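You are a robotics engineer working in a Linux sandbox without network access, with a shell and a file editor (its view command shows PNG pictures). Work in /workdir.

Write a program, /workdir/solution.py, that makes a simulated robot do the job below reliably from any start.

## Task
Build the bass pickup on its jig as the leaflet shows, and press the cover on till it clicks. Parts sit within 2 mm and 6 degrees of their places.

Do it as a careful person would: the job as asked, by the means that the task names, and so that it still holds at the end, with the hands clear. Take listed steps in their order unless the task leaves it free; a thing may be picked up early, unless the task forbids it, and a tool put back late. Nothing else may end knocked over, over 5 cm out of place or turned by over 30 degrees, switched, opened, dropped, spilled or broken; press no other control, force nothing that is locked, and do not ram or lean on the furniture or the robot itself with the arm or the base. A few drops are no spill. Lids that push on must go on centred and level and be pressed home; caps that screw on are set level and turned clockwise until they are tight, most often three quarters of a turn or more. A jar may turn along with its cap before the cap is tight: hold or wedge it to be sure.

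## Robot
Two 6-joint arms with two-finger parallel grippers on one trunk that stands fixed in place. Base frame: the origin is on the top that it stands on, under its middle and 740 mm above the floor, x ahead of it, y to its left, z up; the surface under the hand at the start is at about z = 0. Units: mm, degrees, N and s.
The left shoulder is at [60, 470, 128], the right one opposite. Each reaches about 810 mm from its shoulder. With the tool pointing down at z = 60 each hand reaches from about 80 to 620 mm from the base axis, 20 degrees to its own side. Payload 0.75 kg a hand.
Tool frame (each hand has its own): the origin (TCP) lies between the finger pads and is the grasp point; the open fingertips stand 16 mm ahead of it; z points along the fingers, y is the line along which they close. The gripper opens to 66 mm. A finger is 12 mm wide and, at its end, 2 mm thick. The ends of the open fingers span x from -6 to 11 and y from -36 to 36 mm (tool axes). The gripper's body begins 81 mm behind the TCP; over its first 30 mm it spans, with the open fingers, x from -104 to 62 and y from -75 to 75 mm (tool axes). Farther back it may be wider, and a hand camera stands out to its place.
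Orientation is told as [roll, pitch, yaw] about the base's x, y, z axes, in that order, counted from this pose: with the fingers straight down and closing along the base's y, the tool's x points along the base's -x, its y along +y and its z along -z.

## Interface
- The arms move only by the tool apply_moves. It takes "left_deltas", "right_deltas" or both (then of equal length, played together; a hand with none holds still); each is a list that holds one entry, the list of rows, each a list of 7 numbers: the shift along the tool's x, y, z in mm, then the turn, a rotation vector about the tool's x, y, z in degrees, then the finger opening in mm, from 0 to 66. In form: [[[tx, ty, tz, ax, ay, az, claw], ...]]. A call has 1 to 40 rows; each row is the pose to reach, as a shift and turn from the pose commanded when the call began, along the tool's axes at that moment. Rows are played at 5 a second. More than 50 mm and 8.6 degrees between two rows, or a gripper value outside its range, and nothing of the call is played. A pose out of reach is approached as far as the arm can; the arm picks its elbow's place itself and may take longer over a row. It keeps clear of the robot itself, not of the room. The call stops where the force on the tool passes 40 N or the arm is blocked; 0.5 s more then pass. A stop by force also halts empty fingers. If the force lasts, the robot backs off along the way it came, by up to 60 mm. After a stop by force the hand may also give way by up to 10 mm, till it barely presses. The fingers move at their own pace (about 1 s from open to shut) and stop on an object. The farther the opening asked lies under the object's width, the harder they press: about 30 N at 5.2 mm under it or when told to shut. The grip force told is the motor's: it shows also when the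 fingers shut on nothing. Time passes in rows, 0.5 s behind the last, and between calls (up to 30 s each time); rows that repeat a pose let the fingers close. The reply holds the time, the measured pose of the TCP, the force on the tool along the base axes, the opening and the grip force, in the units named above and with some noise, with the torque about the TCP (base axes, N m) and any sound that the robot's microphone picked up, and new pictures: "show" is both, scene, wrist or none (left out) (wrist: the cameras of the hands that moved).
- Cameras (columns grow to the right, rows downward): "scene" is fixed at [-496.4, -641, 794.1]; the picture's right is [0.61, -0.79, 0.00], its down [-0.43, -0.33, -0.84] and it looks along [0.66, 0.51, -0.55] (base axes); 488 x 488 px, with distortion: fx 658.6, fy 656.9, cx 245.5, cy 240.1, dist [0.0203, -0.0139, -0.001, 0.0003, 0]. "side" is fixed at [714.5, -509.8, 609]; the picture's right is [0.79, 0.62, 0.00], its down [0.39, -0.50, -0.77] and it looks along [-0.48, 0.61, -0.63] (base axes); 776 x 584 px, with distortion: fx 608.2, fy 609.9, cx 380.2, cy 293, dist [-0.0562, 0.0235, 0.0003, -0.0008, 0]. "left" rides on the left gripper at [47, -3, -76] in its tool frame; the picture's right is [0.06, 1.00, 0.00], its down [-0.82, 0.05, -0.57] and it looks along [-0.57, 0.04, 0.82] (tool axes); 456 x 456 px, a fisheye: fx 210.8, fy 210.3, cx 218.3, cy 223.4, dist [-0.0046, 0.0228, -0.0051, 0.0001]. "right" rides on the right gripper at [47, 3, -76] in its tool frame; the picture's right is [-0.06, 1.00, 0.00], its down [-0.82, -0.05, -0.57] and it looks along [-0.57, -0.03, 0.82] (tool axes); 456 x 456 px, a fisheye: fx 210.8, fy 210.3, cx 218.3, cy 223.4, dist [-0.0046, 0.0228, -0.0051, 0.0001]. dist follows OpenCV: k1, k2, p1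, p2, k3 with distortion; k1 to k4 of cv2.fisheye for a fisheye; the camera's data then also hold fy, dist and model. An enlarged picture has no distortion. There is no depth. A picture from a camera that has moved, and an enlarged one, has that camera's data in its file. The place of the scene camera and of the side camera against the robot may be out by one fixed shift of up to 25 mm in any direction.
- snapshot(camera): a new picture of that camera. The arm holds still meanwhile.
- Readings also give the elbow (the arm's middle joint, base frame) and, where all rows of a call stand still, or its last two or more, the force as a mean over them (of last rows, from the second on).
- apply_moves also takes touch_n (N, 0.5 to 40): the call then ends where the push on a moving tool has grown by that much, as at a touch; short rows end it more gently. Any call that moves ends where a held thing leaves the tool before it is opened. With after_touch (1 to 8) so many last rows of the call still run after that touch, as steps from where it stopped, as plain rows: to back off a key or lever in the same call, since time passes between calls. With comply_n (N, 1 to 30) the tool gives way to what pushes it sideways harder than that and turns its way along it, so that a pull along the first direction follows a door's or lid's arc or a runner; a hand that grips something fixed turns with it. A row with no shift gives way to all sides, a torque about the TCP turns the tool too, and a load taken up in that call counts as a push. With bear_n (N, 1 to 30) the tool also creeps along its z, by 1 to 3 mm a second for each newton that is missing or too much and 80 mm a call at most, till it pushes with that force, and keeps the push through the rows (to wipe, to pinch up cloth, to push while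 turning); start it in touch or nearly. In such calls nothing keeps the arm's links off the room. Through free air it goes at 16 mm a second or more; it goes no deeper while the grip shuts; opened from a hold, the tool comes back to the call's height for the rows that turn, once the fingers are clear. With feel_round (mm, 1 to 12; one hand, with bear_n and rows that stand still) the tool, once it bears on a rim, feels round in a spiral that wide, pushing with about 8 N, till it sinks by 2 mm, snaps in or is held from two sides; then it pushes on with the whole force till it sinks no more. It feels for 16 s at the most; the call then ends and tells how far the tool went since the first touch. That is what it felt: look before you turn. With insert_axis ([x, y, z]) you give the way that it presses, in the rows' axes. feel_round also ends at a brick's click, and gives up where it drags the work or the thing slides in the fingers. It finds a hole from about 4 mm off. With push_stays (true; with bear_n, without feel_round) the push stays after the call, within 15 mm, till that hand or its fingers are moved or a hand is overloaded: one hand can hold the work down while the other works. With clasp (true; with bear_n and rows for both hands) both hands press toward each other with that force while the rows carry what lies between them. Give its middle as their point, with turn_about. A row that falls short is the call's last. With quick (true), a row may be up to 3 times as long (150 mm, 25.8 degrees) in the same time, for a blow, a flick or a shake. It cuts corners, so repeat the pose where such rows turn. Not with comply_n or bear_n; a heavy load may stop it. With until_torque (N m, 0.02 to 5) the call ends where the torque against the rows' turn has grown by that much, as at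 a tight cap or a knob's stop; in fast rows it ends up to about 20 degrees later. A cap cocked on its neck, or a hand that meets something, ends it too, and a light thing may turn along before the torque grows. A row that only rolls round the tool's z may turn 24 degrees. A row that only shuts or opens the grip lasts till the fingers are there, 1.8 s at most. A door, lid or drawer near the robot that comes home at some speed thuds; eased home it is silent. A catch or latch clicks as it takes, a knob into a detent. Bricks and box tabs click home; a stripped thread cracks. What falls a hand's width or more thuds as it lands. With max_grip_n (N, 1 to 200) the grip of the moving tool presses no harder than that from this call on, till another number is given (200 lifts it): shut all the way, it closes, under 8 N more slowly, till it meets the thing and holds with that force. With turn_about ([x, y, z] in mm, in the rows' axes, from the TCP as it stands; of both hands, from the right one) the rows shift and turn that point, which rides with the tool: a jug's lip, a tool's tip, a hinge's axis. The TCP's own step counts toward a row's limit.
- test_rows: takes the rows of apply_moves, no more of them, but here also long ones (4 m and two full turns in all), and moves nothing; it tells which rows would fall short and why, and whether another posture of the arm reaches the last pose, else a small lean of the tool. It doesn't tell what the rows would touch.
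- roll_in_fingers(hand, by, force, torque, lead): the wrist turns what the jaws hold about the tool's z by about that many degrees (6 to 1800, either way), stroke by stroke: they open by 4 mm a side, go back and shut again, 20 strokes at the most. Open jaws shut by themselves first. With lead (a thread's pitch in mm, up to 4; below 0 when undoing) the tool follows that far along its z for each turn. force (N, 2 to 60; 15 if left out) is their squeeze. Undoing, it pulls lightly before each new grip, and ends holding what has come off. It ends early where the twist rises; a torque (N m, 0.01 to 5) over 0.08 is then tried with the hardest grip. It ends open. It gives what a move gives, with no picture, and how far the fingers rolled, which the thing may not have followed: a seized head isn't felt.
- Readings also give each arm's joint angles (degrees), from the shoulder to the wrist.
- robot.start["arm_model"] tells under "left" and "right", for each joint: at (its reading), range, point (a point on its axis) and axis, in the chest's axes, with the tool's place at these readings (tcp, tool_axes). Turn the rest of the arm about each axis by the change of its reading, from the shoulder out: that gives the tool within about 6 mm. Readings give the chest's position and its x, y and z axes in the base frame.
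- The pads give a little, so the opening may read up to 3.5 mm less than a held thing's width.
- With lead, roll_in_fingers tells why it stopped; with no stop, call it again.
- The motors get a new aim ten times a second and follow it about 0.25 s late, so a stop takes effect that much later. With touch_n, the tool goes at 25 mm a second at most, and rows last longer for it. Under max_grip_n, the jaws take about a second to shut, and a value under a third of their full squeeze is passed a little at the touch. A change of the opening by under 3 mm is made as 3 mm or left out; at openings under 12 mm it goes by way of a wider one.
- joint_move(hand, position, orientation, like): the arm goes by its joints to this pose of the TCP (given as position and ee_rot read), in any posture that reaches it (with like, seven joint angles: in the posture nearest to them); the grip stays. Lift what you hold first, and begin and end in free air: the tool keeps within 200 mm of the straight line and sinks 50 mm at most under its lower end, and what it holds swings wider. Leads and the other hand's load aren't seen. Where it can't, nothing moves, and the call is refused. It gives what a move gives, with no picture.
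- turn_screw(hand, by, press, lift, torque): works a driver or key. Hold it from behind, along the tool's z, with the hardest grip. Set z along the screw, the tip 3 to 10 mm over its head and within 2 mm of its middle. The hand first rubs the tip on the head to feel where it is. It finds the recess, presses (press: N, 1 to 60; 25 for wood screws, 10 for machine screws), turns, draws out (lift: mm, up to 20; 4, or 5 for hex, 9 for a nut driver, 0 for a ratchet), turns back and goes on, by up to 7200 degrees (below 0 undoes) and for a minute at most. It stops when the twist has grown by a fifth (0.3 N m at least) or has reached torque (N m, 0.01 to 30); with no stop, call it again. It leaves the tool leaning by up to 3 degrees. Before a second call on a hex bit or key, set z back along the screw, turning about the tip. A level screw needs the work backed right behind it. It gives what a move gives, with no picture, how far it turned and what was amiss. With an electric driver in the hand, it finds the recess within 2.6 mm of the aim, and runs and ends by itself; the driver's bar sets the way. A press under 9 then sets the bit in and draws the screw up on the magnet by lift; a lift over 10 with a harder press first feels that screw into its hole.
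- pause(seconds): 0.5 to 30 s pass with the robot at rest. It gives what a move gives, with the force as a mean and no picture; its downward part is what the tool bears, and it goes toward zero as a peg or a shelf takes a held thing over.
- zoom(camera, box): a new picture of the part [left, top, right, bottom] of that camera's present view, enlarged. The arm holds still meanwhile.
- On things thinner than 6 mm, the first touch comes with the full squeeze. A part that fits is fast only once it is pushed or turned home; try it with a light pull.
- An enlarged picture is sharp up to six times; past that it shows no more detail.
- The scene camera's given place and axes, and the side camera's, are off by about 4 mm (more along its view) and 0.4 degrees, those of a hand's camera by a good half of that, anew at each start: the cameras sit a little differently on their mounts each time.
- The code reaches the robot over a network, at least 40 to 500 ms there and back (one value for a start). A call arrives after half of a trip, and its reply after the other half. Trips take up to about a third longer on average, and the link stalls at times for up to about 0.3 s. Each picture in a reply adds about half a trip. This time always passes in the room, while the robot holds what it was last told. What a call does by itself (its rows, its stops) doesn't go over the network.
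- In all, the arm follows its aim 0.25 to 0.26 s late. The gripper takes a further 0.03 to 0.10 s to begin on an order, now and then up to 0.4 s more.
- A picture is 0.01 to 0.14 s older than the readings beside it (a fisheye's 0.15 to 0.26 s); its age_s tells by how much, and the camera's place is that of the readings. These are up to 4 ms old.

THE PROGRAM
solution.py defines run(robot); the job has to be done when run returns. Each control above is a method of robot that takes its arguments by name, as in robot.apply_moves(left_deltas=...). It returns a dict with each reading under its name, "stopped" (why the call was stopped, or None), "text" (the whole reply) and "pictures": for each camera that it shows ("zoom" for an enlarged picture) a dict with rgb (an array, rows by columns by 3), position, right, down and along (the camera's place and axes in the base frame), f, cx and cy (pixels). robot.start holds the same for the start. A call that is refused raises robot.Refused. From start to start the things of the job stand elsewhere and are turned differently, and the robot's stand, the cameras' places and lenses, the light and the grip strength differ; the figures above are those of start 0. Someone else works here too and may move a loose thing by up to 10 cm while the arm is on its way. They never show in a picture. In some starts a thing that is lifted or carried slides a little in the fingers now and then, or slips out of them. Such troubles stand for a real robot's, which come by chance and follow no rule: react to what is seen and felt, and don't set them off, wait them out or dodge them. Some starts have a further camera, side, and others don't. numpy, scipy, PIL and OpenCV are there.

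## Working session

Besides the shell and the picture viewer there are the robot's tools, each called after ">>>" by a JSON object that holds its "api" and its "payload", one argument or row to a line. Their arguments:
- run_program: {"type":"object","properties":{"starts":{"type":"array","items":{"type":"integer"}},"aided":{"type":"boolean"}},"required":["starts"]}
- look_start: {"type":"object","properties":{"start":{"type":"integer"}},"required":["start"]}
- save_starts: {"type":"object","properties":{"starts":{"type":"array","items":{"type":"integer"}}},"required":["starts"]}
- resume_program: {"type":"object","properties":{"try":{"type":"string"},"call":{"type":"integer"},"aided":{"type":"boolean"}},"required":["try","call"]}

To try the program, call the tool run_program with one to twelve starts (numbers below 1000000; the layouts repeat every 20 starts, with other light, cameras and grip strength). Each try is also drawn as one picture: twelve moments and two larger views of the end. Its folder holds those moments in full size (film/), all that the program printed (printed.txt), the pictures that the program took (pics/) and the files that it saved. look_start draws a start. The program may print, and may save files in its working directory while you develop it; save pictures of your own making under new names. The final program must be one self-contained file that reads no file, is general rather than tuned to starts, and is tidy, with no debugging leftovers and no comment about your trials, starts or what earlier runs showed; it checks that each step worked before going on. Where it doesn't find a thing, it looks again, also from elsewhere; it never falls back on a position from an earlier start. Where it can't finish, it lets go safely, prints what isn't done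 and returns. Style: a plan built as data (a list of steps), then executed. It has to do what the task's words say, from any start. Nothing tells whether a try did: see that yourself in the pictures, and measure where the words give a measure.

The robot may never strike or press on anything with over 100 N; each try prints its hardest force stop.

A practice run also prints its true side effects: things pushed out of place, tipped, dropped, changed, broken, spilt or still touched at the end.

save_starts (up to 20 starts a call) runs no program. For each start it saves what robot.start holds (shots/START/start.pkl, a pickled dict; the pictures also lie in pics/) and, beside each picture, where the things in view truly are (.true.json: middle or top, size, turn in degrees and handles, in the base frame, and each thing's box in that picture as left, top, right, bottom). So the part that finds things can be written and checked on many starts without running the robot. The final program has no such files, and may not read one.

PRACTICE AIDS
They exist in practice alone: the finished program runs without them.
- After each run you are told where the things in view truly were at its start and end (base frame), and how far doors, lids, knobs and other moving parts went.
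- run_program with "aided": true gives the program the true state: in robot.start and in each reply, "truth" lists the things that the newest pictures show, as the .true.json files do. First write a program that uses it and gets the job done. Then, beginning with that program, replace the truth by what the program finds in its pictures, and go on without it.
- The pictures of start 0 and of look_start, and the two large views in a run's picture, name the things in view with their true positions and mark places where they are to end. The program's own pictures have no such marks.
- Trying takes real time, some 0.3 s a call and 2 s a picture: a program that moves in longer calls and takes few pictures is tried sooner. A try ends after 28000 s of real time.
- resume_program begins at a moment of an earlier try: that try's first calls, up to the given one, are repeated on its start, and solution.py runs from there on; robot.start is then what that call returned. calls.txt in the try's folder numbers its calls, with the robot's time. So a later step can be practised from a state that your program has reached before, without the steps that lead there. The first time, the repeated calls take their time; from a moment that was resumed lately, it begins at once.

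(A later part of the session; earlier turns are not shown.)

```bash
cd /workdir; cat src/a_*.py src/b_*.py src/c_*.py
```

```text
"""Builds the bass pickup on its jig and presses the cover on.

Every part is found with the hand cameras by fitting a model of its edges.  The arms
are calibrated on the jig first.  A part is steered onto its seat by pictures that
show both the part and the seat, and it is looked at again once the hand has let go.
Lengths are in mm; poses are 4 x 4 matrices in the base frame.
"""
import itertools
from dataclasses import dataclass, replace

import cv2
import numpy as np
from numpy.linalg import inv
from scipy import fft
from scipy.optimize import least_squares
from scipy.spatial.transform import Rotation

DEG = np.pi / 180
UP = np.array([0., 0., 1.])
QUADRANTS = ((1, 1), (-1, 1), (-1, -1), (1, -1))


class Setback(Exception):
    """Something did not go as meant; the step may be tried again."""


# ---------------------------------------------------------------- poses

def pose(rotation=np.eye(3), position=(0, 0, 0)):
    matrix = np.eye(4)
    matrix[:3, :3], matrix[:3, 3] = rotation, position
    return matrix


def rot(vector):
    return cv2.Rodrigues(np.asarray(vector, float))[0]


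def shift(x=0., y=0., z=0.):
    return pose(position=(x, y, z))


def turn(x=0., y=0., z=0.):
    """The turn by a rotation vector in degrees."""
    return pose(rot(np.array([x, y, z]) * DEG))


def twist(motion):
    """The pose given by a shift and a rotation vector in degrees."""
    return pose(rot(np.asarray(motion[3:]) * DEG), motion[:3])


def delta(a, b):
    """The shift and the rotation vector that lead from a to b, in the axes of a."""
    step = inv(a) @ b
    return np.r_[step[:3, 3], Rotation.from_matrix(step[:3, :3]).as_rotvec(degrees=True)]


def apply(matrix, points):
    return np.asarray(points, float) @ matrix[:3, :3].T + matrix[:3, 3]


def unit(vectors):
    return vectors / np.maximum(np.linalg.norm(vectors, axis=-1, keepdims=True), 1e-12)


def heading(matrix):
    return np.arctan2(matrix[1, 0], matrix[0, 0]) / DEG


def tilt(matrix):
    return np.arccos(np.clip(matrix[2, 2], -1, 1)) / DEG


def level(matrix, height=0.):
    """The pose with the same place and heading that lies flat at this height."""
    return shift(*matrix[:2, 3], height) @ turn(z=heading(matrix))
# ---------------------------------------------------------------- models of the things

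def outline(a, b, radius, steps):
    """A rectangle with half sides a and b and rounded corners."""
    corners = []
    for k, (sx, sy) in enumerate(QUADRANTS):
        angle = (90 * k + np.linspace(0, 90, steps + 1)) * DEG
        corners.append(np.c_[sx * (a - radius) + radius * np.cos(angle),
                             sy * (b - radius) + radius * np.sin(angle)])
    return np.vstack(corners)


def circle(radius):
    angle = np.arange(24) * 15 * DEG
    return radius * np.c_[np.cos(angle), np.sin(angle)]


class Shape:
    """Convex solids, with points sampled along the edges that may show in a picture."""

    def __init__(self):
        self.lines, self.solids, self.tops = [], [], []

    def add_edges(self, starts, ends, face_a, face_b, crease, weight):
        count = len(starts)
        self.lines.append(np.c_[
            starts, ends, np.broadcast_to(face_a, (count, 3)), np.broadcast_to(face_b, (count, 3)),
            np.broadcast_to(crease, count), np.broadcast_to(weight, count)])

    def loft(self, rings, weight=1., sharp=.6, foot=1.):
        """A solid through rings of points; foot scales the weight of the first ring."""
        rings = np.array(rings, float)
        following = np.roll(rings, -1, 1)
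        sides = unit(np.cross(following[:-1] - rings[:-1], rings[1:] - rings[:-1]))
        cap = np.ones((1, rings.shape[1], 1))
        faces = np.concatenate([-cap * UP, sides, cap * UP])
        for i, ring in enumerate(rings):
            self.add_edges(ring, following[i], faces[i], faces[i + 1],
                           (faces[i] * faces[i + 1]).sum(1) < sharp, weight * (1 if i else foot))
        for i, side in enumerate(sides):
            before = np.roll(side, 1, 0)
            self.add_edges(rings[i], rings[i + 1], side, before, (side * before).sum(1) < sharp, weight)
        normals = np.vstack([sides.reshape(-1, 3), UP, -UP])
        anchors = np.vstack([rings[:-1].reshape(-1, 3), rings[-1, 0], rings[0, 0]])
        self.solids.append(np.c_[normals, (normals * anchors).sum(1)][np.abs(normals).sum(1) > .5])
        self.tops.append(rings[-1])
        return self

    def prism(self, levels, at=(0, 0), **style):
        return self.loft([np.c_[ring + at, np.full(len(ring), z)] for z, ring in levels], **style)

    def slab(self, a, b, radius, low, high, at=(0, 0), **style):
        ring = outline(a, b, radius, 6)
        return self.prism([(low, ring), (high, ring)], at, **style)

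    def block(self, a, b, low, high, chamfer, at=(0, 0), **style):
        outer, inner = outline(a, b, chamfer, 1), outline(a - chamfer, b - chamfer, .01, 1)
        return self.prism([(low, inner), (low + chamfer, outer), (high - chamfer, outer),
                           (high, inner)], at, **style)

    def rod(self, radius, low, high, chamfer, at=(0, 0), **style):
        outer, inner = circle(radius), circle(radius - chamfer)
        return self.prism([(low, inner), (low + chamfer, outer), (high - chamfer, outer),
                           (high, inner)], at, **style)

    def hole(self, radius, z, at, weight=1., facing=1):
        ring = np.c_[circle(radius) + at, np.full(24, z)]
        self.add_edges(ring, np.roll(ring, -1, 0), UP * facing, UP * facing, True, weight)
        return self

    def sampled(self, spacing=2.):
        lines = np.vstack(self.lines)
        length = np.linalg.norm(lines[:, 3:6] - lines[:, :3], axis=1)
        count = np.ceil(length / spacing).astype(int) * (length > .05) * (lines[:, 13] > 0)
        i = np.repeat(np.arange(len(lines)), count)
        share = (np.arange(len(i)) - np.repeat(np.cumsum(count) - count, count) + .5) / count[i]
        run = lines[i, 3:6] - lines[i, :3]
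        self.points, self.directions = lines[i, :3] + share[:, None] * run, unit(run)
        self.face_a, self.face_b, self.crease = lines[i, 6:9], lines[i, 9:12], lines[i, 12] > 0
        self.weights = lines[i, 13] * length[i] / count[i]
        return self

    @classmethod
    def union(cls, placed):
        """One sampled shape out of several, each at its pose."""
        whole = cls()
        whole.points = np.vstack([apply(at, shape.points) for shape, at in placed])
        for name in ('directions', 'face_a', 'face_b'):
            setattr(whole, name, np.vstack([getattr(shape, name) @ at[:3, :3].T for shape, at in placed]))
        for name in ('crease', 'weights'):
            setattr(whole, name, np.hstack([getattr(shape, name) for shape, _ in placed]))
        for shape, at in placed:
            for planes in shape.solids:
                normals = planes[:, :3] @ at[:3, :3].T
                whole.solids.append(np.c_[normals, planes[:, 3] + normals @ at[:3, 3]])
        return whole

    def distance(self, points):
        """How far, at the least, the points lie outside the solids."""
        return np.min([(points @ planes[:, :3].T - planes[:, 3]).max(1) for planes in self.solids], axis=0)

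    def hides(self, eye, points, margin=-.1):
        """Which points the solids, grown by the margin, hide from the eye."""
        hidden = np.zeros(len(points), bool)
        for planes in self.solids:
            near = points @ planes[:, :3].T - planes[:, 3] - margin
            far = planes[:, :3] @ eye - planes[:, 3] - margin
            with np.errstate(all='ignore'):
                crossing = near / (near - far)
            enter = np.where(near > 0, np.where(far > 0, 2, crossing), 0).max(1)
            leave = np.where((near <= 0) & (far > 0), crossing, 1).min(1)
            hidden |= enter < leave
        return hidden

    def seen_from(self, eye):
        """The samples on silhouettes and creases that the shape does not hide itself."""
        front_a = ((eye - self.points) * self.face_a).sum(1) > 0
        front_b = ((eye - self.points) * self.face_b).sum(1) > 0
        i = np.flatnonzero((front_a != front_b) | (front_a & self.crease))
        return i[~self.hides(eye, self.points[i])]


POLE_SLOTS = (-28.5, -9.5, 9.5, 28.5)
COIL_ROWS = (11.5, -11.5)


def jig_shape():
    shape = Shape().block(85, 55, 0, 16, 2.25, foot=0).block(59.8, 18.9, 14, 26, 1.15, foot=0)
    for sx in (1, -1):
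        shape.rod(1.5, 25, 33.6, .35, (sx * 52, 0), weight=2)
    for sx, sy in QUADRANTS:
        shape.rod(2.72, 15, 17, .2, (sx * 74.1, sy * 44.1))
    return shape.sampled()


def plate_shape():
    shape = Shape().slab(47, 25.5, 4.2, 0, 2, foot=0)
    for sx in (1, -1):
        shape.slab(8.3, 7, 4.2, 0, 2, (sx * 48.7, 0), foot=0).hole(1.9, 2, (sx * 52, 0), weight=2)
        shape.block(4, 21.9, 1, 8.25, .55, (sx * 39.5, 0), foot=0)
    for sx, sy in QUADRANTS:
        shape.rod(1.45, 7, 20, .35, (sx * 39.5, sy * 11.5), weight=2)
        shape.block(3, 1, 1, 4.65, .3, (sx * 19, sy * 7.4), foot=0)
    return shape.sampled()


def coil_shape():
    shape = Shape().slab(43.5, 11, 8.15, 0, 1.5).slab(43.5, 11, 8.15, 11.5, 13)
    shape.slab(42.5, 10, 8.15, .5, 12.5)
    for z, facing in ((13, 1), (0, -1)):
        for x in POLE_SLOTS:
            shape.hole(4.9, z, (x, 0), facing=facing)
        for x in (39.5, -39.5):
            shape.hole(1.7, z, (x, 0), facing=facing)
    return shape.sampled()


def cover_shape():
    shape = Shape().slab(47, 25.5, 4.2, 0, 22)
    for at in itertools.product(POLE_SLOTS, COIL_ROWS):
        shape.hole(5.15, 22, at)
    return shape.sampled()


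def finger_shape(opening):
    """The fingers in the tool frame; only the edges near the tips are sampled."""
    shape = Shape()
    sections = ((-80, -35, 22, 8, 30), (-40, -21.8, 20.5, 5.64, 23.2),
                (-25, -16.3, 17.3, 4.1, 17.35), (16, -1.23, 8.62, -.11, 1.41))
    for side, k in itertools.product((1, -1), range(3)):
        rings = []
        for z, x0, x1, inner, outer in sections[k:k + 2]:
            y0, y1 = sorted((side * (opening / 2 + inner), side * (opening / 2 + outer)))
            rings.append([(x1, y1, z), (x0, y1, z), (x0, y0, z), (x1, y0, z)])
        shape.loft(rings, weight=k == 2, sharp=-2, foot=0)
    return shape.sampled(1.)


@dataclass(frozen=True, eq=False)
class Kind:
    """A sort of thing.  Its frame lies in the middle of its underside, x along its length."""
    name: str
    size: tuple
    shape: Shape
    grips: tuple = ()          # where the fingertips may take it (x, z), the best place first
    relief: float = 1.         # how far a picture from above tells its height and slant
    reversible: bool = False   # whether it is the same upside down
    entry: float = 0.          # how far above its seat it meets what guides it
    guided: float = 0.         # how far above its seat it is surely in its guides
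    release: float = 0.        # how far above its seat it is let go, if the fingers have room
    lever: float = 0.          # how far from its middle a fingertip may push on it

    def spread(self, *values):
        """The room for a fit, in axes with z upward, narrowed where the pictures tell little."""
        return np.multiply(values, (1, 1, self.relief, self.relief, self.relief, 1))


JIG = Kind('jig', (170, 110, 34), jig_shape())
BLOCK = Kind('pole block', (220, 150, 14), Shape().block(110, 75, 0, 14, .5, foot=0).sampled(4))
BOARD = Kind('shell board', (220, 140, 8), Shape().block(110, 70, 0, 8, .5, foot=0).sampled(4))
PLATE = Kind('baseplate', (114, 51, 20), plate_shape(), grips=((0, -3.5), (0, .3)),
             entry=7.6, guided=5.8, release=1., lever=26.)
BAR = Kind('ferrite bar', (68, 12, 6), Shape().block(34, 5.9, 0, 6, .45).sampled(), grips=((0, 1.5),),
           relief=.06, reversible=True, entry=2.65, guided=2.6, release=0., lever=26.)
COIL = Kind('coil', (87, 22, 13), coil_shape(), grips=tuple((x, 7.5) for x in (0, 14, -14, 27, -27)),
            reversible=True, entry=11.75, guided=10., release=.5, lever=36.)
POLE = Kind('pole', (9.5, 9.5, 23), Shape().rod(4.75, 0, 23, .77, sharp=.8).sampled(1), grips=((0, 15),),
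            reversible=True, entry=19.25, guided=17.4, release=12.)
COVER = Kind('cover', (94, 51, 22), cover_shape(), grips=((0, 8), (20, 8), (-20, 8)),
             entry=19.25, guided=17.4, release=5., lever=39.)
# ---------------------------------------------------------------- pictures and edge fitting

class View:
    """A picture with its lens and the pose of its camera."""

    def __init__(self, picture):
        self.rgb = picture['rgb']
        self.size = np.array(self.rgb.shape[1::-1])
        self.focal = np.array([picture['f'], picture.get('fy', picture['f'])])
        self.centre = np.array([picture['cx'], picture['cy']])
        self.fisheye = picture['dist'] if picture.get('model') == 'fisheye' else None
        axes = np.array([picture['right'], picture['down'], picture['along']]).T
        self.pose = pose(Rotation.from_matrix(axes).as_matrix(), picture['position'])
        self.image = cv2.GaussianBlur(np.sqrt(self.rgb.astype(np.float32) + 8) * 16, (0, 0), .7)
        self.blockers = []  # (shape, pose in the camera's frame) of the hand and what it holds

    def project(self, points):
        """The pixels of points given in the camera's frame."""
        if self.fisheye is None:
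            return points[..., :2] / np.maximum(points[..., 2:], 1e-3) * self.focal + self.centre
        radius = np.hypot(points[..., 0], points[..., 1]) + 1e-12
        angle = np.arctan2(radius, points[..., 2])
        bent = angle * np.polyval([*self.fisheye[::-1], 1], angle ** 2)
        return points[..., :2] * (bent / radius)[..., None] * self.focal + self.centre

    def shows(self, points, others=()):
        """Which points (camera's frame) lie in the picture, hidden by nothing that is known."""
        pixels = self.project(points)
        clear = (pixels > 3).all(1) & (pixels < self.size - 4).all(1)
        clear &= points[:, 2] > .45 * np.linalg.norm(points, axis=1)
        placed = [(shape, inv(self.pose) @ at, .25) for shape, at in others]
        for shape, at, margin in placed + [(shape, at, 1.) for shape, at in self.blockers]:
            back = inv(at)
            clear[clear] = ~shape.hides(back[:3, 3], apply(back, points[clear]), margin)
        return clear

    def edges(self, shape, at, others=()):
        """The visible samples of a shape: index, pixel, normal in the picture, pixels per mm."""
        local = inv(self.pose) @ at
        i = shape.seen_from(inv(local)[:3, 3])
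        i = i[self.shows(apply(local, shape.points[i]), others)]
        points = apply(local, shape.points[i])
        pixels = self.project(points)
        along = unit(self.project(points + shape.directions[i] @ local[:3, :3].T * .1) - pixels)
        distance = points[:, 2] if self.fisheye is None else np.linalg.norm(points, axis=1)
        return i, pixels, np.c_[-along[:, 1], along[:, 0]], self.focal[0] / distance

    def slopes(self, points, frame):
        """How the pixels of points (base frame) move with a shift along each axis of a frame."""
        back = inv(self.pose)
        local = apply(back, points)
        pixels = self.project(local)
        return pixels, np.stack([(self.project(local + axis * .01) - pixels) * 100
                                 for axis in (back @ frame)[:3, :3].T], 1)


def sample(image, pixels):
    pixels = pixels.astype(np.float32)
    return cv2.remap(image, pixels[..., 0], pixels[..., 1], cv2.INTER_LINEAR,
                     borderMode=cv2.BORDER_REPLICATE)


def edge_field(image, blur, floor=4.):
    """Edge strength, saturating, as a vector of twice the edge's angle."""
    gx, gy = cv2.Sobel(image, -1, 1, 0) / 8, cv2.Sobel(image, -1, 0, 1) / 8
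    xx, yy, xy = (gx * gx).sum(2), (gy * gy).sum(2), (gx * gy).sum(2)
    field = np.dstack([xx - yy, 2 * xy]) / (xx + yy + floor ** 2)[..., None]
    return cv2.GaussianBlur(field, (0, 0), blur)


def doubled(normals):
    return np.c_[normals[:, 0] ** 2 - normals[:, 1] ** 2, 2 * normals[:, 0] * normals[:, 1]]


def match(view, shape, at, reach, others):
    """For each visible sample the picture's edge within reach mm, and how clear it is."""
    i, pixels, normals, scale = view.edges(shape, at, others)
    if not len(i):
        return None
    scale = np.median(scale)
    span = int(np.clip(round(reach * scale), 2, 40))
    steps = np.arange(-span - 2, span + 3)
    across = pixels[:, None] + steps[None, :, None] * normals[:, None]
    along = np.c_[normals[:, 1], -normals[:, 0]][:, None]
    strip = sum(sample(view.image, across + k * along) for k in (-1.2, 0, 1.2))
    slope = np.linalg.norm(strip[:, 2:] - strip[:, :-2], axis=2) / 6
    before, here, after = slope[:, :-2], slope[:, 1:-1], slope[:, 2:]
    peak = (here >= before) & (here >= after)
    merit = peak * (np.minimum(here, 12) + .1 * here) * np.exp(-.5 * (steps[2:-2] / (.6 * span)) ** 2)
    best = np.arange(len(i)), merit.argmax(1)
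    bend = np.minimum(before[best] - 2 * here[best] + after[best], -1e-6)
    offset = steps[2:-2][best[1]] + np.clip(.5 * (before[best] - after[best]) / bend, -.5, .5)
    clarity = peak[best] * here[best] ** 2 / (here[best] ** 2 + 9)
    return i, pixels + offset[:, None] * normals, normals, clarity, span, scale


def fit(views, shape, start, spread, reaches=(3, 1.5, .8, .5), others=(), frame=None):
    """Moves a shape onto the edges in the pictures.

    spread is how far the start may be off, along and about the axes of the frame (the
    shape's own by default).  Gives the pose and the share of its edges that were found.
    """
    frame = start if frame is None else frame
    mounted = inv(frame) @ start
    stiffness = 1 / np.maximum(spread, 1e-3) ** 2
    moved, quality = frame, 0.
    for reach in reaches:
        matches = [(view, match(view, shape, moved @ mounted, reach, others)) for view in views]
        matches = [(view, found) for view, found in matches if found]
        for _ in range(3):
            normal, pull = np.diag(stiffness), -stiffness * delta(frame, moved)
            total, agreeing = 10., 0.
            for view, (i, targets, normals, clarity, span, scale) in matches:
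                points = apply(mounted, shape.points[i])
                pixels, slopes = view.slopes(apply(moved, points), moved)
                errors = ((targets - pixels) * normals).sum(1)
                linear = (slopes * normals[:, None]).sum(2)
                jacobian = np.c_[linear, np.cross(points, linear) * DEG]
                weights = shape.weights[i] * clarity
                agreeing += weights @ (np.abs(errors) < max(.8, .25 * scale))
                total += shape.weights[i].sum()
                weights = weights / (1 + (errors / max(.5, span / 4)) ** 2)
                normal = normal + jacobian.T @ (jacobian * weights[:, None])
                pull = pull + jacobian.T @ (errors * weights)
            moved = moved @ twist(np.linalg.solve(normal, pull))
            quality = agreeing / total
    return moved @ mounted, quality


def hunt(view, shape, start, radius, turns=(0,), others=(), frame=None, axes=(0, 1, 5), count=3):
    """The poses near the start, on a grid of two shifts and a turn, that suit the picture best."""
    frame = start if frame is None else frame
    spacing = max(radius / 10, .5)
    line = np.arange(-radius, radius + 1e-6, spacing)
    grid = np.array(list(itertools.product(line, line)))
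    field, found = None, []
    for angle in turns:
        turned = frame @ twist(np.eye(6)[axes[2]] * angle) @ inv(frame) @ start
        i, _, normals, scale = view.edges(shape, turned, others)
        if len(i) < 8:
            continue
        if field is None:
            field = edge_field(view.image, max(.7 * spacing * np.median(scale), 1))
        pixels, slopes = view.slopes(apply(turned, shape.points[i]), frame)
        moved = pixels + np.einsum('ga,nap->gnp', grid, slopes[:, axes[:2]])
        merit = (sample(field, moved) * doubled(normals)).sum(2) @ shape.weights[i]
        merit = (merit / shape.weights[i].sum()).reshape(len(line), -1)
        for k in np.flatnonzero(merit >= cv2.dilate(merit, np.ones((3, 3)))):
            found.append((merit.flat[k], shift(*frame[:3, axes[:2]] @ grid[k]) @ turned))
    return [at for _, at in sorted(found, key=lambda item: -item[0])[:count]]


def best_fit(views, shape, starts, spread, **options):
    fits = [fit(views, shape, start, spread, **options) for start in starts]
    return max(fits, key=lambda item: item[1], default=(None, 0.))


def top_view(view, image, height, region, scale, others=()):
    """The image as seen from straight above on a level plane, and where that is valid."""
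    (x0, y0), (x1, y1) = region
    ys, xs = np.mgrid[y0:y1:1 / scale, x0:x1:1 / scale].astype(np.float32)
    back = inv(view.pose).astype(np.float32)
    points = np.dstack([xs, ys]) @ back[:3, :2].T + back[:3, 2] * height + back[:3, 3]
    coarse = points[3::6, 3::6]
    valid = view.shows(coarse.reshape(-1, 3), others).reshape(coarse.shape[:2]).astype(np.uint8)
    valid = cv2.erode(cv2.resize(valid, xs.shape[::-1], interpolation=cv2.INTER_NEAREST), np.ones((7, 7)))
    return sample(image, view.project(points)), valid > 0
```

```bash
cd /workdir; cat src/d_*.py src/e_*.py
```

```text
# ---------------------------------------------------------------- the arms

JOINTS = [0, 1, 3, 4, 5, 6]                               # the readings that belong to real joints
SLACK = np.array([.21, 0, .42, .08, .08, .18]) * DEG      # how far friction holds each joint back
DRAG = np.array([0, .76, 0, 0, 0, 0]) * DEG / 500         # and how much farther for each mm of leverage
DROOP = np.array([0, -1.55, -.5, 0, 0, 0]) * DEG / 500     # aim less reading for each mm of leverage
BIAS = np.array([0, .4, -.35, 0, 0, 0]) * DEG             # the usual aim less reading, apart from these
GIVE = 1 / np.array([200, 250, 350, 100, 100, 20])        # how softly each joint yields to a torque
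DOWN = pose(np.diag([-1., 1., -1.]))                      # the tool with its fingers straight down
TIP = np.array([3.7, 0, 16])                              # the middle between the fingertips
OPEN = 66.


def tool_pose(tip, yaw, lean=0.):
    """The tool with its fingertips at a point, leaning about the line along which they close."""
    return shift(*tip) @ turn(z=yaw) @ turn(y=lean) @ DOWN @ shift(*-TIP)


def fold_left(angles):
    """By how many degrees the elbow can still bend before the hand meets the shoulder."""
    return 168 - (angles[2] + .4 * angles[4]) / DEG


class Chain:
    """The kinematics of one arm, from the model that the robot gives."""

    def __init__(self, start, hand):
        model = start['arm_model'][hand]
        chest = pose(np.array(start['chest axes']).T, start['chest position'])
        self.home = np.array(model['at'])[JOINTS] * DEG
        self.limits = np.array(model['range'])[JOINTS] * DEG
        self.points = apply(chest, np.array(model['point'])[JOINTS])
        self.axes = unit(np.array(model['axis'])[JOINTS] @ chest[:3, :3].T)
        tool_axes = Rotation.from_matrix(np.array(model['tool_axes']).T).as_matrix()
        self.tool = chest @ pose(tool_axes, model['tcp'])
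        self.shoulder, elbow, wrist = self.points[[1, 2, 4]]
        self.wrist = apply(inv(self.tool), wrist)
        self.span = np.linalg.norm(elbow - self.shoulder) + np.linalg.norm(wrist - elbow)

    def links(self, angles):
        """The tool's pose, and a point on the axis and the axis of each joint."""
        rotation, offset, points, axes = np.eye(3), np.zeros(3), [], []
        for point, axis, angle in zip(self.points, self.axes, angles - self.home):
            points.append(rotation @ point + offset)
            axes.append(rotation @ axis)
            rotation = rotation @ rot(axis * angle)
            offset = points[-1] - rotation @ point
        return pose(rotation, offset) @ self.tool, np.array(points), np.array(axes)

    def forward(self, angles):
        return self.links(angles)[0]

    def inverse(self, target, angles):
        """The joint angles near the given ones that reach a pose, or None."""
        for _ in range(30):
            tool, points, axes = self.links(angles)
            miss = delta(tool, target).reshape(2, 3) @ tool[:3, :3].T * [[1], [DEG]]
            jacobian = np.vstack([np.cross(axes, tool[:3, 3] - points).T, axes.T])
            step = np.linalg.lstsq(jacobian, miss.ravel(), rcond=None)[0]
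            angles = angles + step / max(1, np.abs(step).max() / .4)
            if np.abs(step).max() < 1e-5:
                return angles
        return None

    def posture(self, target):
        """The joint angles that reach a pose with the elbow up and the forearm unturned, or None."""
        wrist = apply(target, self.wrist)
        if np.linalg.norm(wrist - self.shoulder) > self.span - 3:
            return None
        seed = np.array([0, 15, 70, 0, 85, 0]) * DEG
        bearing = [np.arctan2(*(point - self.shoulder)[1::-1]) for point in (wrist, self.points[4])]
        seed[0] = self.home[0] + (bearing[0] - bearing[1]) * self.axes[0, 2]
        across = self.forward(seed)[:3, :3].T @ target[:3, 1]
        seed[5] = np.arctan2(-across[0], across[1]) * np.sign(self.axes[5] @ self.tool[:3, 2])
        angles = self.inverse(target, seed)
        if angles is not None:
            angles[5] = (angles[5] + np.pi) % (2 * np.pi) - np.pi
        return angles


class Arm:
    """One arm with its gripper and camera.  Poses are true ones, as far as calibration goes."""

    def __init__(self, robot, hand):
        self.robot, self.hand = robot, hand
        self.side = 1 if hand == 'left' else -1
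        self.chain = Chain(robot.start, hand)
        self.offsets = np.zeros(6)                       # true joint angles less the read ones
        self.bias = BIAS                                 # learnt from where the arm comes to rest
        self.opening = OPEN
        self.load = None                                 # the Thing in the fingers
        self.held = None                                 # and its pose in the tool's frame
        self.adrift = False                              # whether a stop has left the aim unknown
        self.read(robot.start)
        self.aim = self.angles
        self.lens = View(robot.start['pictures'][hand])
        self.told_mount = self.mount = inv(self.chain.forward(self.angles)) @ self.lens.pose

    @property
    def tool(self):
        return self.chain.forward(self.angles + self.offsets)

    @property
    def tip(self):
        return apply(self.tool, TIP)

    def read(self, reply):
        axes = Rotation.from_euler('xyz', reply[self.hand + '_ee_rot'], degrees=True).as_matrix()
        self.told = pose(axes, reply[self.hand + '_position']) @ DOWN
        rough = np.array(reply[self.hand + '_joint angles'])[JOINTS] * DEG
        exact = self.chain.inverse(self.told, rough)
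        self.angles = rough if exact is None else exact
        self.width = reply[self.hand + '_gripper_width']
        self.force = np.array(reply[self.hand + '_force'])
        self.reply = reply

    def solve(self, target):
        """The motor angles for a true pose."""
        angles = self.chain.posture(target)
        if angles is None:
            raise Setback(f'the {self.hand} arm cannot reach far enough')
        return angles - self.offsets

    def aim_for(self, angles, sense=0.):
        """The aim at which the arm rests at these angles, if its joints arrive turning in this sense."""
        tool, points, axes = self.chain.links(angles)
        leverage = np.cross(axes, points - apply(tool, (0, 0, -110)))[:, 2]
        return angles + self.bias + DROOP * leverage + (SLACK + DRAG * leverage) * np.clip(sense, -1, 1)

    def way(self, begin, end, pace):
        """Joint angles from one set to another, at most pace mm and a few degrees of the tool apart."""
        path = [self.chain.forward(angles) for angles in np.linspace(begin, end, 7)]
        steps = np.array([delta(a, b) for a, b in zip(path, path[1:])])
        longest = np.linalg.norm(steps.reshape(6, 2, 3), axis=2).max(0) * 6
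        return list(np.linspace(begin, end, int(max(longest[0] / pace, longest[1] / 6.5)) + 2)[1:])

    def play(self, aims, **options):
        """Sends joint aims as rows."""
        aims = self.way(self.aim, aims[0], 40.)[:-1] + list(aims)
        for first in range(0, len(aims), 40):
            batch = aims[first:first + 40]
            origin = self.chain.forward(self.aim)
            rows = [[*map(float, delta(origin, self.chain.forward(aim))), float(self.opening)]
                    for aim in batch]
            self.read(self.robot.apply_moves(**{self.hand + '_deltas': [rows]}, **options))
            self.aim = batch[-1]
            if self.reply['stopped'] or 'out of reach' in self.reply['text']:
                self.aim, self.adrift = self.angles, True
                raise Setback(f'the {self.hand} arm did not get there: {self.reply["stopped"] or "out of reach"}')

    def jump(self, target):
        """Goes to a pose through free air by an absolute order, so that the aim is known again."""
        aim = self.aim_for(self.solve(target))
        goal = self.chain.forward(aim)
        orientation = Rotation.from_matrix((goal @ DOWN)[:3, :3]).as_euler('xyz', degrees=True)
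        self.read(self.robot.joint_move(
            hand=self.hand, position=goal[:3, 3].tolist(), orientation=orientation.tolist(),
            like=np.insert(aim / DEG, 2, 0).tolist()))
        self.aim, self.adrift = aim, False

    def move(self, *targets, pace=30., free=True, **options):
        """Goes through poses at about pace mm a row, with an allowance for each joint's friction."""
        stations = [self.angles] + [self.solve(target) for target in targets]
        aims = []
        for begin, end in zip(stations, stations[1:]):
            path = self.way(begin, end, pace)
            if end is stations[-1]:
                path[-1:] = [end - (end - begin) * share / len(path) for share in (.5, .2, .05, 0)]
            aims += [self.aim_for(angles, (end - begin) / (.12 * DEG)) for angles in path]
        self.play(aims, **options)
        dbg2('move', self.hand, free, begin, end, self.angles, self.aim, self.bias)  #DBG
        if free:
            sure = np.maximum(np.clip(np.abs(end - begin) / (.6 * DEG), .2, 1), [0, 0, 0, .5, .5, .5])
            self.bias = np.clip(self.bias + .35 * sure * (end - self.angles), BIAS - .7 * DEG, BIAS + .7 * DEG)

    def settle(self, target, across=1., upward=1., tries=5, pace=10.):
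        """Goes to a pose and corrects until the readings put the fingertips there."""
        for _ in range(tries):
            self.move(target, pace=pace)
            miss = self.tip - apply(target, TIP)
            if np.hypot(*miss[:2]) < across and abs(miss[2]) < upward:
                return True
        return False

    def rub(self, centre, depth):
        """Rubs round a pose in two level circles, pressing straight down as if to go so much deeper."""
        middle = self.solve(centre)
        tool, points, axes = self.chain.links(middle)
        levers = np.cross(axes, apply(tool, TIP) - points)[:, 2]
        pressure = -depth * GIVE * levers / (GIVE @ levers ** 2)
        spiral = np.repeat([.7, 1.3], 13) * np.exp(np.arange(26) * 30j * DEG)
        path = [*np.linspace(self.angles, middle, 4), *(self.solve(shift(z.real, z.imag) @ centre) for z in spiral)]
        path += [middle] * 2
        self.play([self.aim_for(after, (after - before) / (.02 * DEG)) + pressure * min(row / 3, 1)
                   for row, (before, after) in enumerate(zip(path, path[1:]), 1)])

    def push(self, target):
        """Moves the aim on to a pose beyond what the tool touches, without letting up."""
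        self.play(np.linspace(self.aim, self.aim_for(self.solve(target)), 5)[1:])

    def grip(self, opening, rows=4):
        self.opening = opening
        self.play([self.aim] * rows)

    def view(self, picture):
        """A View whose camera is where calibration puts it."""
        view = View(picture)
        angles = self.chain.inverse(view.pose @ inv(self.told_mount), self.angles)
        if angles is not None:
            self.angles = angles
        view.arm, view.angles, view.tool = self.hand, self.angles, self.tool
        view.pose = view.tool @ self.mount
        view.blockers = [(finger_shape(self.width), inv(self.mount))]
        return view

    def glance(self):
        return self.view(self.robot.snapshot(camera=self.hand)['pictures'][self.hand])

    def look(self, points, margin=8.):
        """An enlarged picture that takes in these points."""
        local = apply(inv(self.tool @ self.mount), np.atleast_2d(points))
        flat = np.clip(local[:, :2] / np.maximum(local[:, 2:], 1), -1.3, 1.3)
        middle = (flat.min(0) + flat.max(0)) / 2
        return self.enlarge(middle, np.ptp(flat, axis=0).max() / 2 + margin / local[:, 2].mean())

    def enlarge(self, middle, half):
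        """An enlarged picture of a square on the plane one unit ahead of the camera."""
        corners = self.lens.project(np.c_[middle + half * np.array(QUADRANTS), np.ones(4)])
        box = np.sort(corners, axis=0)[1:3].ravel().clip(0, self.lens.size[0] - 1)
        return self.view(self.robot.zoom(camera=self.hand, box=box.tolist())['pictures']['zoom'])

    def find_mount(self, poses):
        """Learns how the camera really sits from where it sees the open fingers."""
        views, told = [], [self.told_mount]
        for target in poses:
            self.move(target, show='wrist')
            views.append(View(self.reply['pictures'][self.hand]))
            told.append(inv(self.told) @ views[-1].pose)
        self.told_mount = told[0] @ twist(np.mean([delta(told[0], mount) for mount in told], axis=0))
        for view in views:
            view.pose = self.told_mount
        fingers, along = finger_shape(self.width), self.told_mount[:3, 2]
        starts = [at for view, depth in itertools.product(views, (-5, 0, 5))
                  for at in hunt(view, fingers, shift(*along * depth), 6, count=1)]
        at, quality = best_fit(views, fingers, starts, (5, 5, 5, .1, .1, .1), reaches=(2, 1.5, 1, .5))
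        dbg('mount', self.hand, quality, at[:3, 3])  #DBG
        self.mount = inv(at) @ self.told_mount
        return quality > .5
# ---------------------------------------------------------------- finding things from afar

LEAFLET_WIDTH, LEAFLET_DEPTH, LEAFLET_HEIGHT = 420., 193., 265.


def leaflet_distance(at, points):
    """How far points lie outside the leaflet's stand; its frame is at its front foot, x backwards."""
    x, y, z = apply(inv(at), points).T
    slope = np.hypot(LEAFLET_DEPTH, LEAFLET_HEIGHT)
    return np.max([(z * LEAFLET_DEPTH - x * LEAFLET_HEIGHT) / slope, np.abs(y) - LEAFLET_WIDTH / 2,
                   z - LEAFLET_HEIGHT], axis=0)


def spot_jig(view, shape, leaflet):
    """The jig's pose in a wide picture from an arm that may not be calibrated yet, or None."""
    corner = view.pose[:2, 3] - 350
    image, valid = top_view(view, view.rgb, 16, (corner, corner + 700), .5)
    red, green, blue = np.log(image.astype(np.float32) + 10).transpose(2, 0, 1)
    mask = ((blue - red > .45) & (blue - green > .2) & valid).astype(np.uint8)
    outlines, _ = cv2.findContours(mask, cv2.RETR_EXTERNAL, cv2.CHAIN_APPROX_SIMPLE)
    starts = []
    for blob in sorted(outlines, key=cv2.contourArea)[-4:]:
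        middle, sides, angle = cv2.minAreaRect(blob)
        place = shift(*corner + 2 * np.array(middle))
        printed = leaflet is not None and leaflet_distance(leaflet, place[None, :3, 3])[0] < 0
        if 35 < max(sides) < 130 and min(sides) > 25 and not printed:
            for extra in (0, 90, 180, 270)[:2 if shape is JIG.shape else 4]:
                guess = place @ turn(z=angle + extra)
                starts += hunt(view, shape, guess, 30, turns=(-5, 0, 5), count=2)
    at, quality = best_fit([view], shape, starts, (30, 30, 30, 5, 5, 10),
                           reaches=(12, 9, 6, 4, 3, 2, 1.5))
    return at if quality > .55 and tilt(at) < 15 else None


def stamp(points, values, scale):
    """A square kernel with these values at these points around its middle."""
    half = int(np.linalg.norm(points, axis=1).max() * scale) + 2
    kernel = np.zeros((2 * half + 1,) * 2, np.complex64)
    low, share = np.divmod(points * scale + half, 1)
    for step in itertools.product((0, 1), repeat=2):
        columns, rows = (low.astype(int) + step).T
        np.add.at(kernel, (rows, columns), values * np.where(step, share, 1 - share).prod(1))
    return kernel


def find_leaflet(views):
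    """The pose of the leaflet's stand, by the line at which white paper begins on the mat."""
    region, paper, seen = ((250, -400), (750, 450)), 0, 0
    for view in views:
        image, valid = top_view(view, view.rgb, 0, region, .25)
        if valid.sum() > 500:
            red, green, blue = np.log(image + 10.).transpose(2, 0, 1)
            mat = valid & (green - red > np.percentile((green - red)[valid], 75) - .05)
            paper = paper + (valid & (green - red < np.median((green - red)[mat]) - .15)
                             & (blue > np.median(blue[mat])))
            seen = seen + valid
    share = np.float32(paper / np.maximum(seen, 1))
    points = np.mgrid[-18:20:4, -258:260:4].reshape(2, -1).T
    values = np.where((points[:, 0] > 0) & (np.abs(points[:, 1]) < LEAFLET_WIDTH / 2), 1., -1.)
    found = []
    for yaw in np.arange(-30, 31, 1.5):
        kernel = stamp(points @ turn(z=yaw)[:2, :2].T, values / (values > 0).sum(), .25).real
        _, merit, _, place = cv2.minMaxLoc(cv2.filter2D(share, -1, kernel, borderType=cv2.BORDER_CONSTANT))
        found.append((merit, shift(*np.array(place) * 4 + region[0]) @ turn(z=yaw)))
    merit, at = max(found, key=lambda item: item[0])
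    dbg('leaflet', merit, at[:2, 3], heading(at))  #DBG
    return at if merit > .3 else None
```

```bash
cd /workdir; cat src/f_*.py src/g_*.py
```

```text
# ---------------------------------------------------------------- the bench: what lies where

@dataclass(eq=False)
class Thing:
    """A thing on the bench.  Once built in, its place is kept relative to its host."""
    kind: Kind
    place: np.ndarray
    host: 'Thing' = None
    seat: np.ndarray = None   # where on the host it belongs

    @property
    def pose(self):
        return self.place if self.host is None else self.host.pose @ self.place

    @pose.setter
    def pose(self, value):
        self.place = value if self.host is None else inv(self.host.pose) @ value

    @property
    def middle(self):
        return apply(self.pose, (0, 0, self.kind.size[2] / 2))

    def corners(self):
        a, b, height = self.kind.size
        return apply(self.pose, list(itertools.product((-a / 2, a / 2), (-b / 2, b / 2), (0, height))))

    def distance(self, points):
        """How far the points lie outside the thing."""
        local, half = apply(inv(self.pose), points), np.array(self.kind.size) / 2
        rough = (np.abs(local - half * UP) - half).max(1)
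        return rough if rough.min() > 30 else self.kind.shape.distance(local)


def bearing(arm, point):
    return np.arctan2(*(point[:2] - arm.chain.shoulder[:2])[::-1]) / DEG


def raised(at, height):
    return shift(z=height) @ at


def finger_points(opening):
    """Points on the outline of the fingers' ends, in the tool frame."""
    points = []
    for back in (0, 3, 6, 10, 15, 21, 28, 36):
        xs = np.linspace(-1.2 - .37 * back, 8.6 + .21 * back, 4)
        for x, y, side in itertools.product(xs, (.1 * back, 1.4 + .39 * back), (1, -1)):
            points.append((x, side * (opening / 2 + y), 16 - back))
    return np.array(points)


def body_points():
    """Points on the roots of the fingers, the rail, the cameras and the wrist, in the tool frame."""
    boxes = (((-35, 22), (-55, 55), (-80, -42)), ((-45, 25), (-77, 77), (-108, -82)),
             ((35, 60), (-14, 14), (-97, -76)), ((-104, -65), (-26, 26), (-140, -93)),
             ((-122, -104), (-26, 26), (-140, -112)), ((-45, 45), (-45, 45), (-240, -110)))
    return np.array([point for box in boxes
                     for point in itertools.product(*[np.linspace(*side, np.ptp(side) // 30 + 2) for side in box])])


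BODY = body_points()


class Bench:
    """The two arms and what is known of the things before them."""

    def __init__(self, robot):
        self.robot = robot
        self.arms = [Arm(robot, hand) for hand in ('left', 'right')]
        self.things = []
        self.jig = None
        self.leaflet = None
        self.glances = []    # wide pictures of the jig's surroundings
        self.surveys = 0
        self.stale = True    # whether a part may lie where it is not known to
        self.dropped = False
        self.vacant = []     # parts that were thought to be there and were not
        self.awkward = []    # poses of the tool in which taking a part has failed

    def count(self, kind):
        return sum(thing.kind is kind for thing in self.things)

    def loose(self, kind):
        return [thing for thing in self.things if thing.kind is kind and thing.host is None]

    def built(self, kind):
        return [thing for thing in self.things if thing.kind is kind and (thing.host or thing is self.jig)]

    def work(self):
        """The jig and what is built on it as one shape, in the jig's frame."""
        back = inv(self.jig.pose)
        return Shape.union([(thing.kind.shape, back @ thing.pose) for thing in self.things
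                            if thing.host or thing is self.jig])

    def forget(self, thing):
        self.things.remove(thing)
        self.stale = True

    def disown(self, thing):
        """Forgets a part that has turned out not to be there."""
        self.vacant.append(replace(thing))
        self.forget(thing)

    def others(self, thing, within=120.):
        """The shapes near a thing that may hide parts of it."""
        held = [arm.load for arm in self.arms]
        return [(other.kind.shape, other.pose) for other in self.things
                if other is not thing and other not in held and other.kind not in (BLOCK, BOARD)
                and np.linalg.norm(other.middle - thing.middle) < within]

    def room(self, points, skip=(), table=0.):
        """The least distance of the points from the table, the leaflet and the known things."""
        gaps = [points[:, 2].min() - table]
        if self.leaflet is not None:
            gaps.append(leaflet_distance(self.leaflet, points).min() - 6)
        low = points[points[:, 2] < 100]
        if len(low):
            gaps += [thing.distance(low).min() for thing in self.things if thing not in skip]
        return min(gaps)

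    def body_room(self, tool):
        """The least distance of the hand's body from the trunk and from all else."""
        points = apply(tool, BODY)
        return min(np.hypot(*points[:, :2].T).min() - 40, self.room(points))

    def strain(self, arm, tool):
        """What speaks against a pose of the tool: 0 if nothing does, 100 or more if it is not to be had."""
        angles = arm.chain.posture(tool)
        if angles is None:
            return 1000.
        stretch = np.linalg.norm(apply(tool, arm.chain.wrist) - arm.chain.shoulder) / arm.chain.span
        to_limit = np.minimum(angles - arm.chain.limits[:, 0], arm.chain.limits[:, 1] - angles).min() / DEG
        return (np.interp(stretch, (.88, .95, .975, .99), (0, 4, 20, 100))
                + np.interp(to_limit, (3, 8, 20), (100, 10, 0))
                + np.interp(fold_left(angles), (0, 4, 12), (100, 10, 0))
                + np.interp(angles[4] / DEG, (10, 20, 35), (100, 10, 0))
                + np.interp(abs(angles[3]) / DEG, (30, 60, 100), (0, 3, 30))
                + np.interp(self.body_room(tool), (3, 10, 25), (100, 10, 0)))

    def swept_room(self, arm, poses):
        """The room that the hand and its load have at each point of the way through these poses."""
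        ends = finger_points(OPEN if arm.load is None else arm.width)
        if arm.load is not None:
            ends = np.vstack([ends, apply(arm.held, arm.load.kind.shape.points[::10])])
        stations = [arm.solve(at) for at in poses]
        path = stations[:1] + [angles for leg in zip(stations, stations[1:]) for angles in arm.way(*leg, 20.)]
        tools = [arm.chain.forward(angles + arm.offsets) for angles in path]
        return [min(3 * fold_left(angles), self.body_room(tool), self.room(apply(tool, ends), [arm.load], 30))
                for angles, tool in zip(path, tools)]

    def ways(self, arm, here, target):
        """Poses that lead from above one pose to above another: directly, then by turning the hand elsewhere."""
        for height in (70, 95, 130, 170):
            yield [self.lifted(arm, at, height) for at in (here, target)]
        ends = [self.lifted(arm, at, 110) for at in (here, target)]
        rolls = [np.clip(angles[5] + angles[3] * np.cos(angles[4]), -2.8, 2.8) for angles in map(arm.solve, ends)]
        hubs = [np.array([x, y * arm.side, 150]) for x, y in itertools.product((180, 240, 300), range(-40, 400, 80))]
        for hub in sorted(hubs, key=lambda hub: sum(np.linalg.norm(hub - at[:3, 3]) for at in ends)):
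            angles = arm.chain.posture(tool_pose(hub, bearing(arm, hub), -10))
            if angles is not None:
                yield [ends[0], *(arm.chain.forward(np.r_[angles[:5], roll]) for roll in rolls), ends[1]]

    def travel(self, arm, target):
        """Goes to a pose on a way that keeps clear of everything on the bench."""
        for other in self.arms:
            if other is not arm and np.linalg.norm(delta(other.tool, self.rest_pose(other))[:3]) > 60:
                self.park(other)
        self.cross(arm, target)

    def cross(self, arm, target):
        here = arm.tool
        if np.linalg.norm(delta(here, target).reshape(2, 3) / [[40], [10]]) < 1:
            return arm.move(target, pace=15)
        best, most = None, 4.
        for number, way in enumerate(self.ways(arm, here, target)):
            if all(arm.chain.posture(at) is not None for at in way):
                rooms = self.swept_room(arm, way)
                if min(rooms) > most:
                    best, most = way, min(rooms)
                if min(rooms) > min(17, max(rooms[0], 8) - 2, max(rooms[-1], 8) - 2) and most > 4:
                    break
        dbg('cross', arm.hand, most, number) if most < 17 or number > 3 else 0  #DBG
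        if best is None:
            raise Setback(f'the {arm.hand} arm has no free way')
        return arm.move(*best, target)

    @staticmethod
    def lifted(arm, tool, height=95.):
        """A pose with its fingertips at least this high, drawn in if the arm is too short for it."""
        tool = raised(tool, max(height - apply(tool, TIP)[2], 0))
        reach = apply(tool, arm.chain.wrist) - arm.chain.shoulder
        excess = max(np.linalg.norm(reach) - .975 * arm.chain.span, 0)
        return shift(*-unit(reach[:2]) * excess * 1.1) @ tool

    @staticmethod
    def rest_pose(arm):
        return tool_pose((270, 430 * arm.side, 170), -20 * arm.side)

    def park(self, arm):
        self.cross(arm, self.rest_pose(arm))

    def easiest(self, arm, tools):
        """The pose among these that suits the arm best, and its strain."""
        strains = [self.strain(arm, tool) for tool in tools]
        return tools[int(np.argmin(strains))], min(strains)
# ---------------------------------------------------------------- calibration

LOOKOUTS = ((300, 60), (250, 160), (330, -30), (220, 0))
# Views of the jig: the hand's turn from the arm's own bearing, its lean and the camera's distance.
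CALIBRATION_VIEWS = ((0, -25, 190), (-65, -10, 165), (65, -10, 165), (0, -10, 240),
                     (130, 15, 165), (-130, 15, 165))


def viewpoint(bench, arm, point, yaw, lean, distance):
    """A pose from which the camera sees a point above the fingertips, drawn in if need be."""
    tool = tool_pose((0, 0, 0), yaw, lean)
    camera = tool @ arm.mount
    sight = unit(camera[:3, 2] - .5 * camera[:3, 1])
    return bench.lifted(arm, shift(*point - sight * distance - camera[:3, 3]) @ tool)


def see_jig(bench, arm, tool, shape):
    """Goes to a viewpoint; gives the jig's pose as seen from there, or None."""
    bench.travel(arm, tool)
    bench.glances.append(arm.glance())
    if bench.jig is None:
        bench.leaflet = find_leaflet(bench.glances)
    at = spot_jig(bench.glances[-1], shape, bench.leaflet)
    dbg('spot', None if at is None else (at[:3, 3].round(), round(tilt(at))), bench.leaflet is not None and bench.leaflet[:2, 3])  #DBG
    if at is None:
        return None
    at, quality = fit([arm.look(Thing(JIG, at).corners(), 0)], shape, at, (10, 10, 10, 3, 3, 3))
    dbg('see', quality, at[:3, 3], tilt(at))  #DBG
    return at if quality > .55 else None


def search_jig(bench, arm):
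    """Looks for the jig from one place after another."""
    known, shape = ([], JIG.shape) if bench.jig is None else ([bench.jig.pose[:2, 3]], bench.work())
    for place in known + list(LOOKOUTS):
        point = np.r_[place, 0]
        at = see_jig(bench, arm, viewpoint(bench, arm, point, bearing(arm, point), -15, 290), shape)
        if at is not None:
            return at
    raise Setback('the jig is nowhere to be seen')


def sight_jig(bench, arm):
    """The arm's angles and the jig's pose in the camera's frame, from several sides."""
    at, sightings = search_jig(bench, arm), []
    for yaw, lean, distance in CALIBRATION_VIEWS:
        middle = np.r_[at[:2, 3], 16]
        tool = viewpoint(bench, arm, middle, bearing(arm, middle) + yaw, lean, distance)
        seen = see_jig(bench, arm, tool, JIG.shape) if bench.strain(arm, tool) < 50 else None
        if seen is not None:
            at = seen
            sightings.append((arm, arm.angles, inv(arm.tool @ arm.mount) @ at))
    return sightings


def calibrate(bench):
    """Finds the joints' offsets that make all views of the jig agree on one jig lying flat."""
    sightings = []
    for arm in bench.arms:
        sightings += sight_jig(bench, arm)
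        bench.park(arm)
    if min(sum(arm is seer for seer, _, _ in sightings) for arm in bench.arms) < 3:
        raise Setback('the jig was seen from too few sides')

    def seen_jigs(offsets):
        own = dict(zip(bench.arms, offsets))
        return [arm.chain.forward(angles + own[arm][:6] * DEG) @ turn(*own[arm][6:]) @ arm.mount @ seen
                for arm, angles, seen in sightings]

    def misses(x):
        jig = first @ twist([*x[18:20], 0, 0, 0, x[20]])
        return np.array([delta(jig, facing(seen, jig)) for seen in seen_jigs(x[:18].reshape(2, 9))])

    def residuals(x):
        return np.r_[(misses(x) / [.4, .4, .4, .2, .2, .2]).ravel(),
                     (x[:18].reshape(2, 9) / np.repeat([2, .2], [6, 3])).ravel()]

    first = level(seen_jigs(np.zeros((2, 9)))[0])
    x = least_squares(residuals, np.zeros(21)).x
    x = least_squares(residuals, x, loss='soft_l1').x
    dbg('cal', x[:9], x[9:18], 'rms', np.sqrt((misses(x) ** 2).mean(0)), len(sightings))  #DBG
    if np.abs(misses(x)[:, :3]).max() > 3:
        raise Setback('the views of the jig disagree')
    for arm, offsets in zip(bench.arms, x[:18].reshape(2, 9)):
        arm.offsets, arm.mount = offsets[:6] * DEG, turn(*offsets[6:]) @ arm.mount
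        for view in bench.glances:
            if view.arm == arm.hand:
                view.pose = arm.chain.forward(view.angles + arm.offsets) @ arm.mount
    bench.jig = Thing(JIG, first @ twist([*x[18:20], 0, 0, 0, x[20]]))
    bench.things, bench.leaflet = [bench.jig], find_leaflet(bench.glances)


def facing(at, like):
    """The pose of a thing whose ends are alike, turned to face the same way as another."""
    return at if at[:3, 0] @ like[:3, 0] >= 0 else at @ turn(z=180)


def get_ready(bench):
    """Takes both hands aside and lets each camera find its own fingers."""
    for arm in bench.arms:
        arm.jump(bench.rest_pose(arm))
    for arm in bench.arms:
        poses = [bench.rest_pose(arm) @ turn(z=yaw) for yaw in (35, -35, 0)]
        if not (arm.find_mount(poses) or arm.find_mount([raised(at, -80) for at in poses])):
            raise Setback(f'the {arm.hand} camera does not see its fingers')
```

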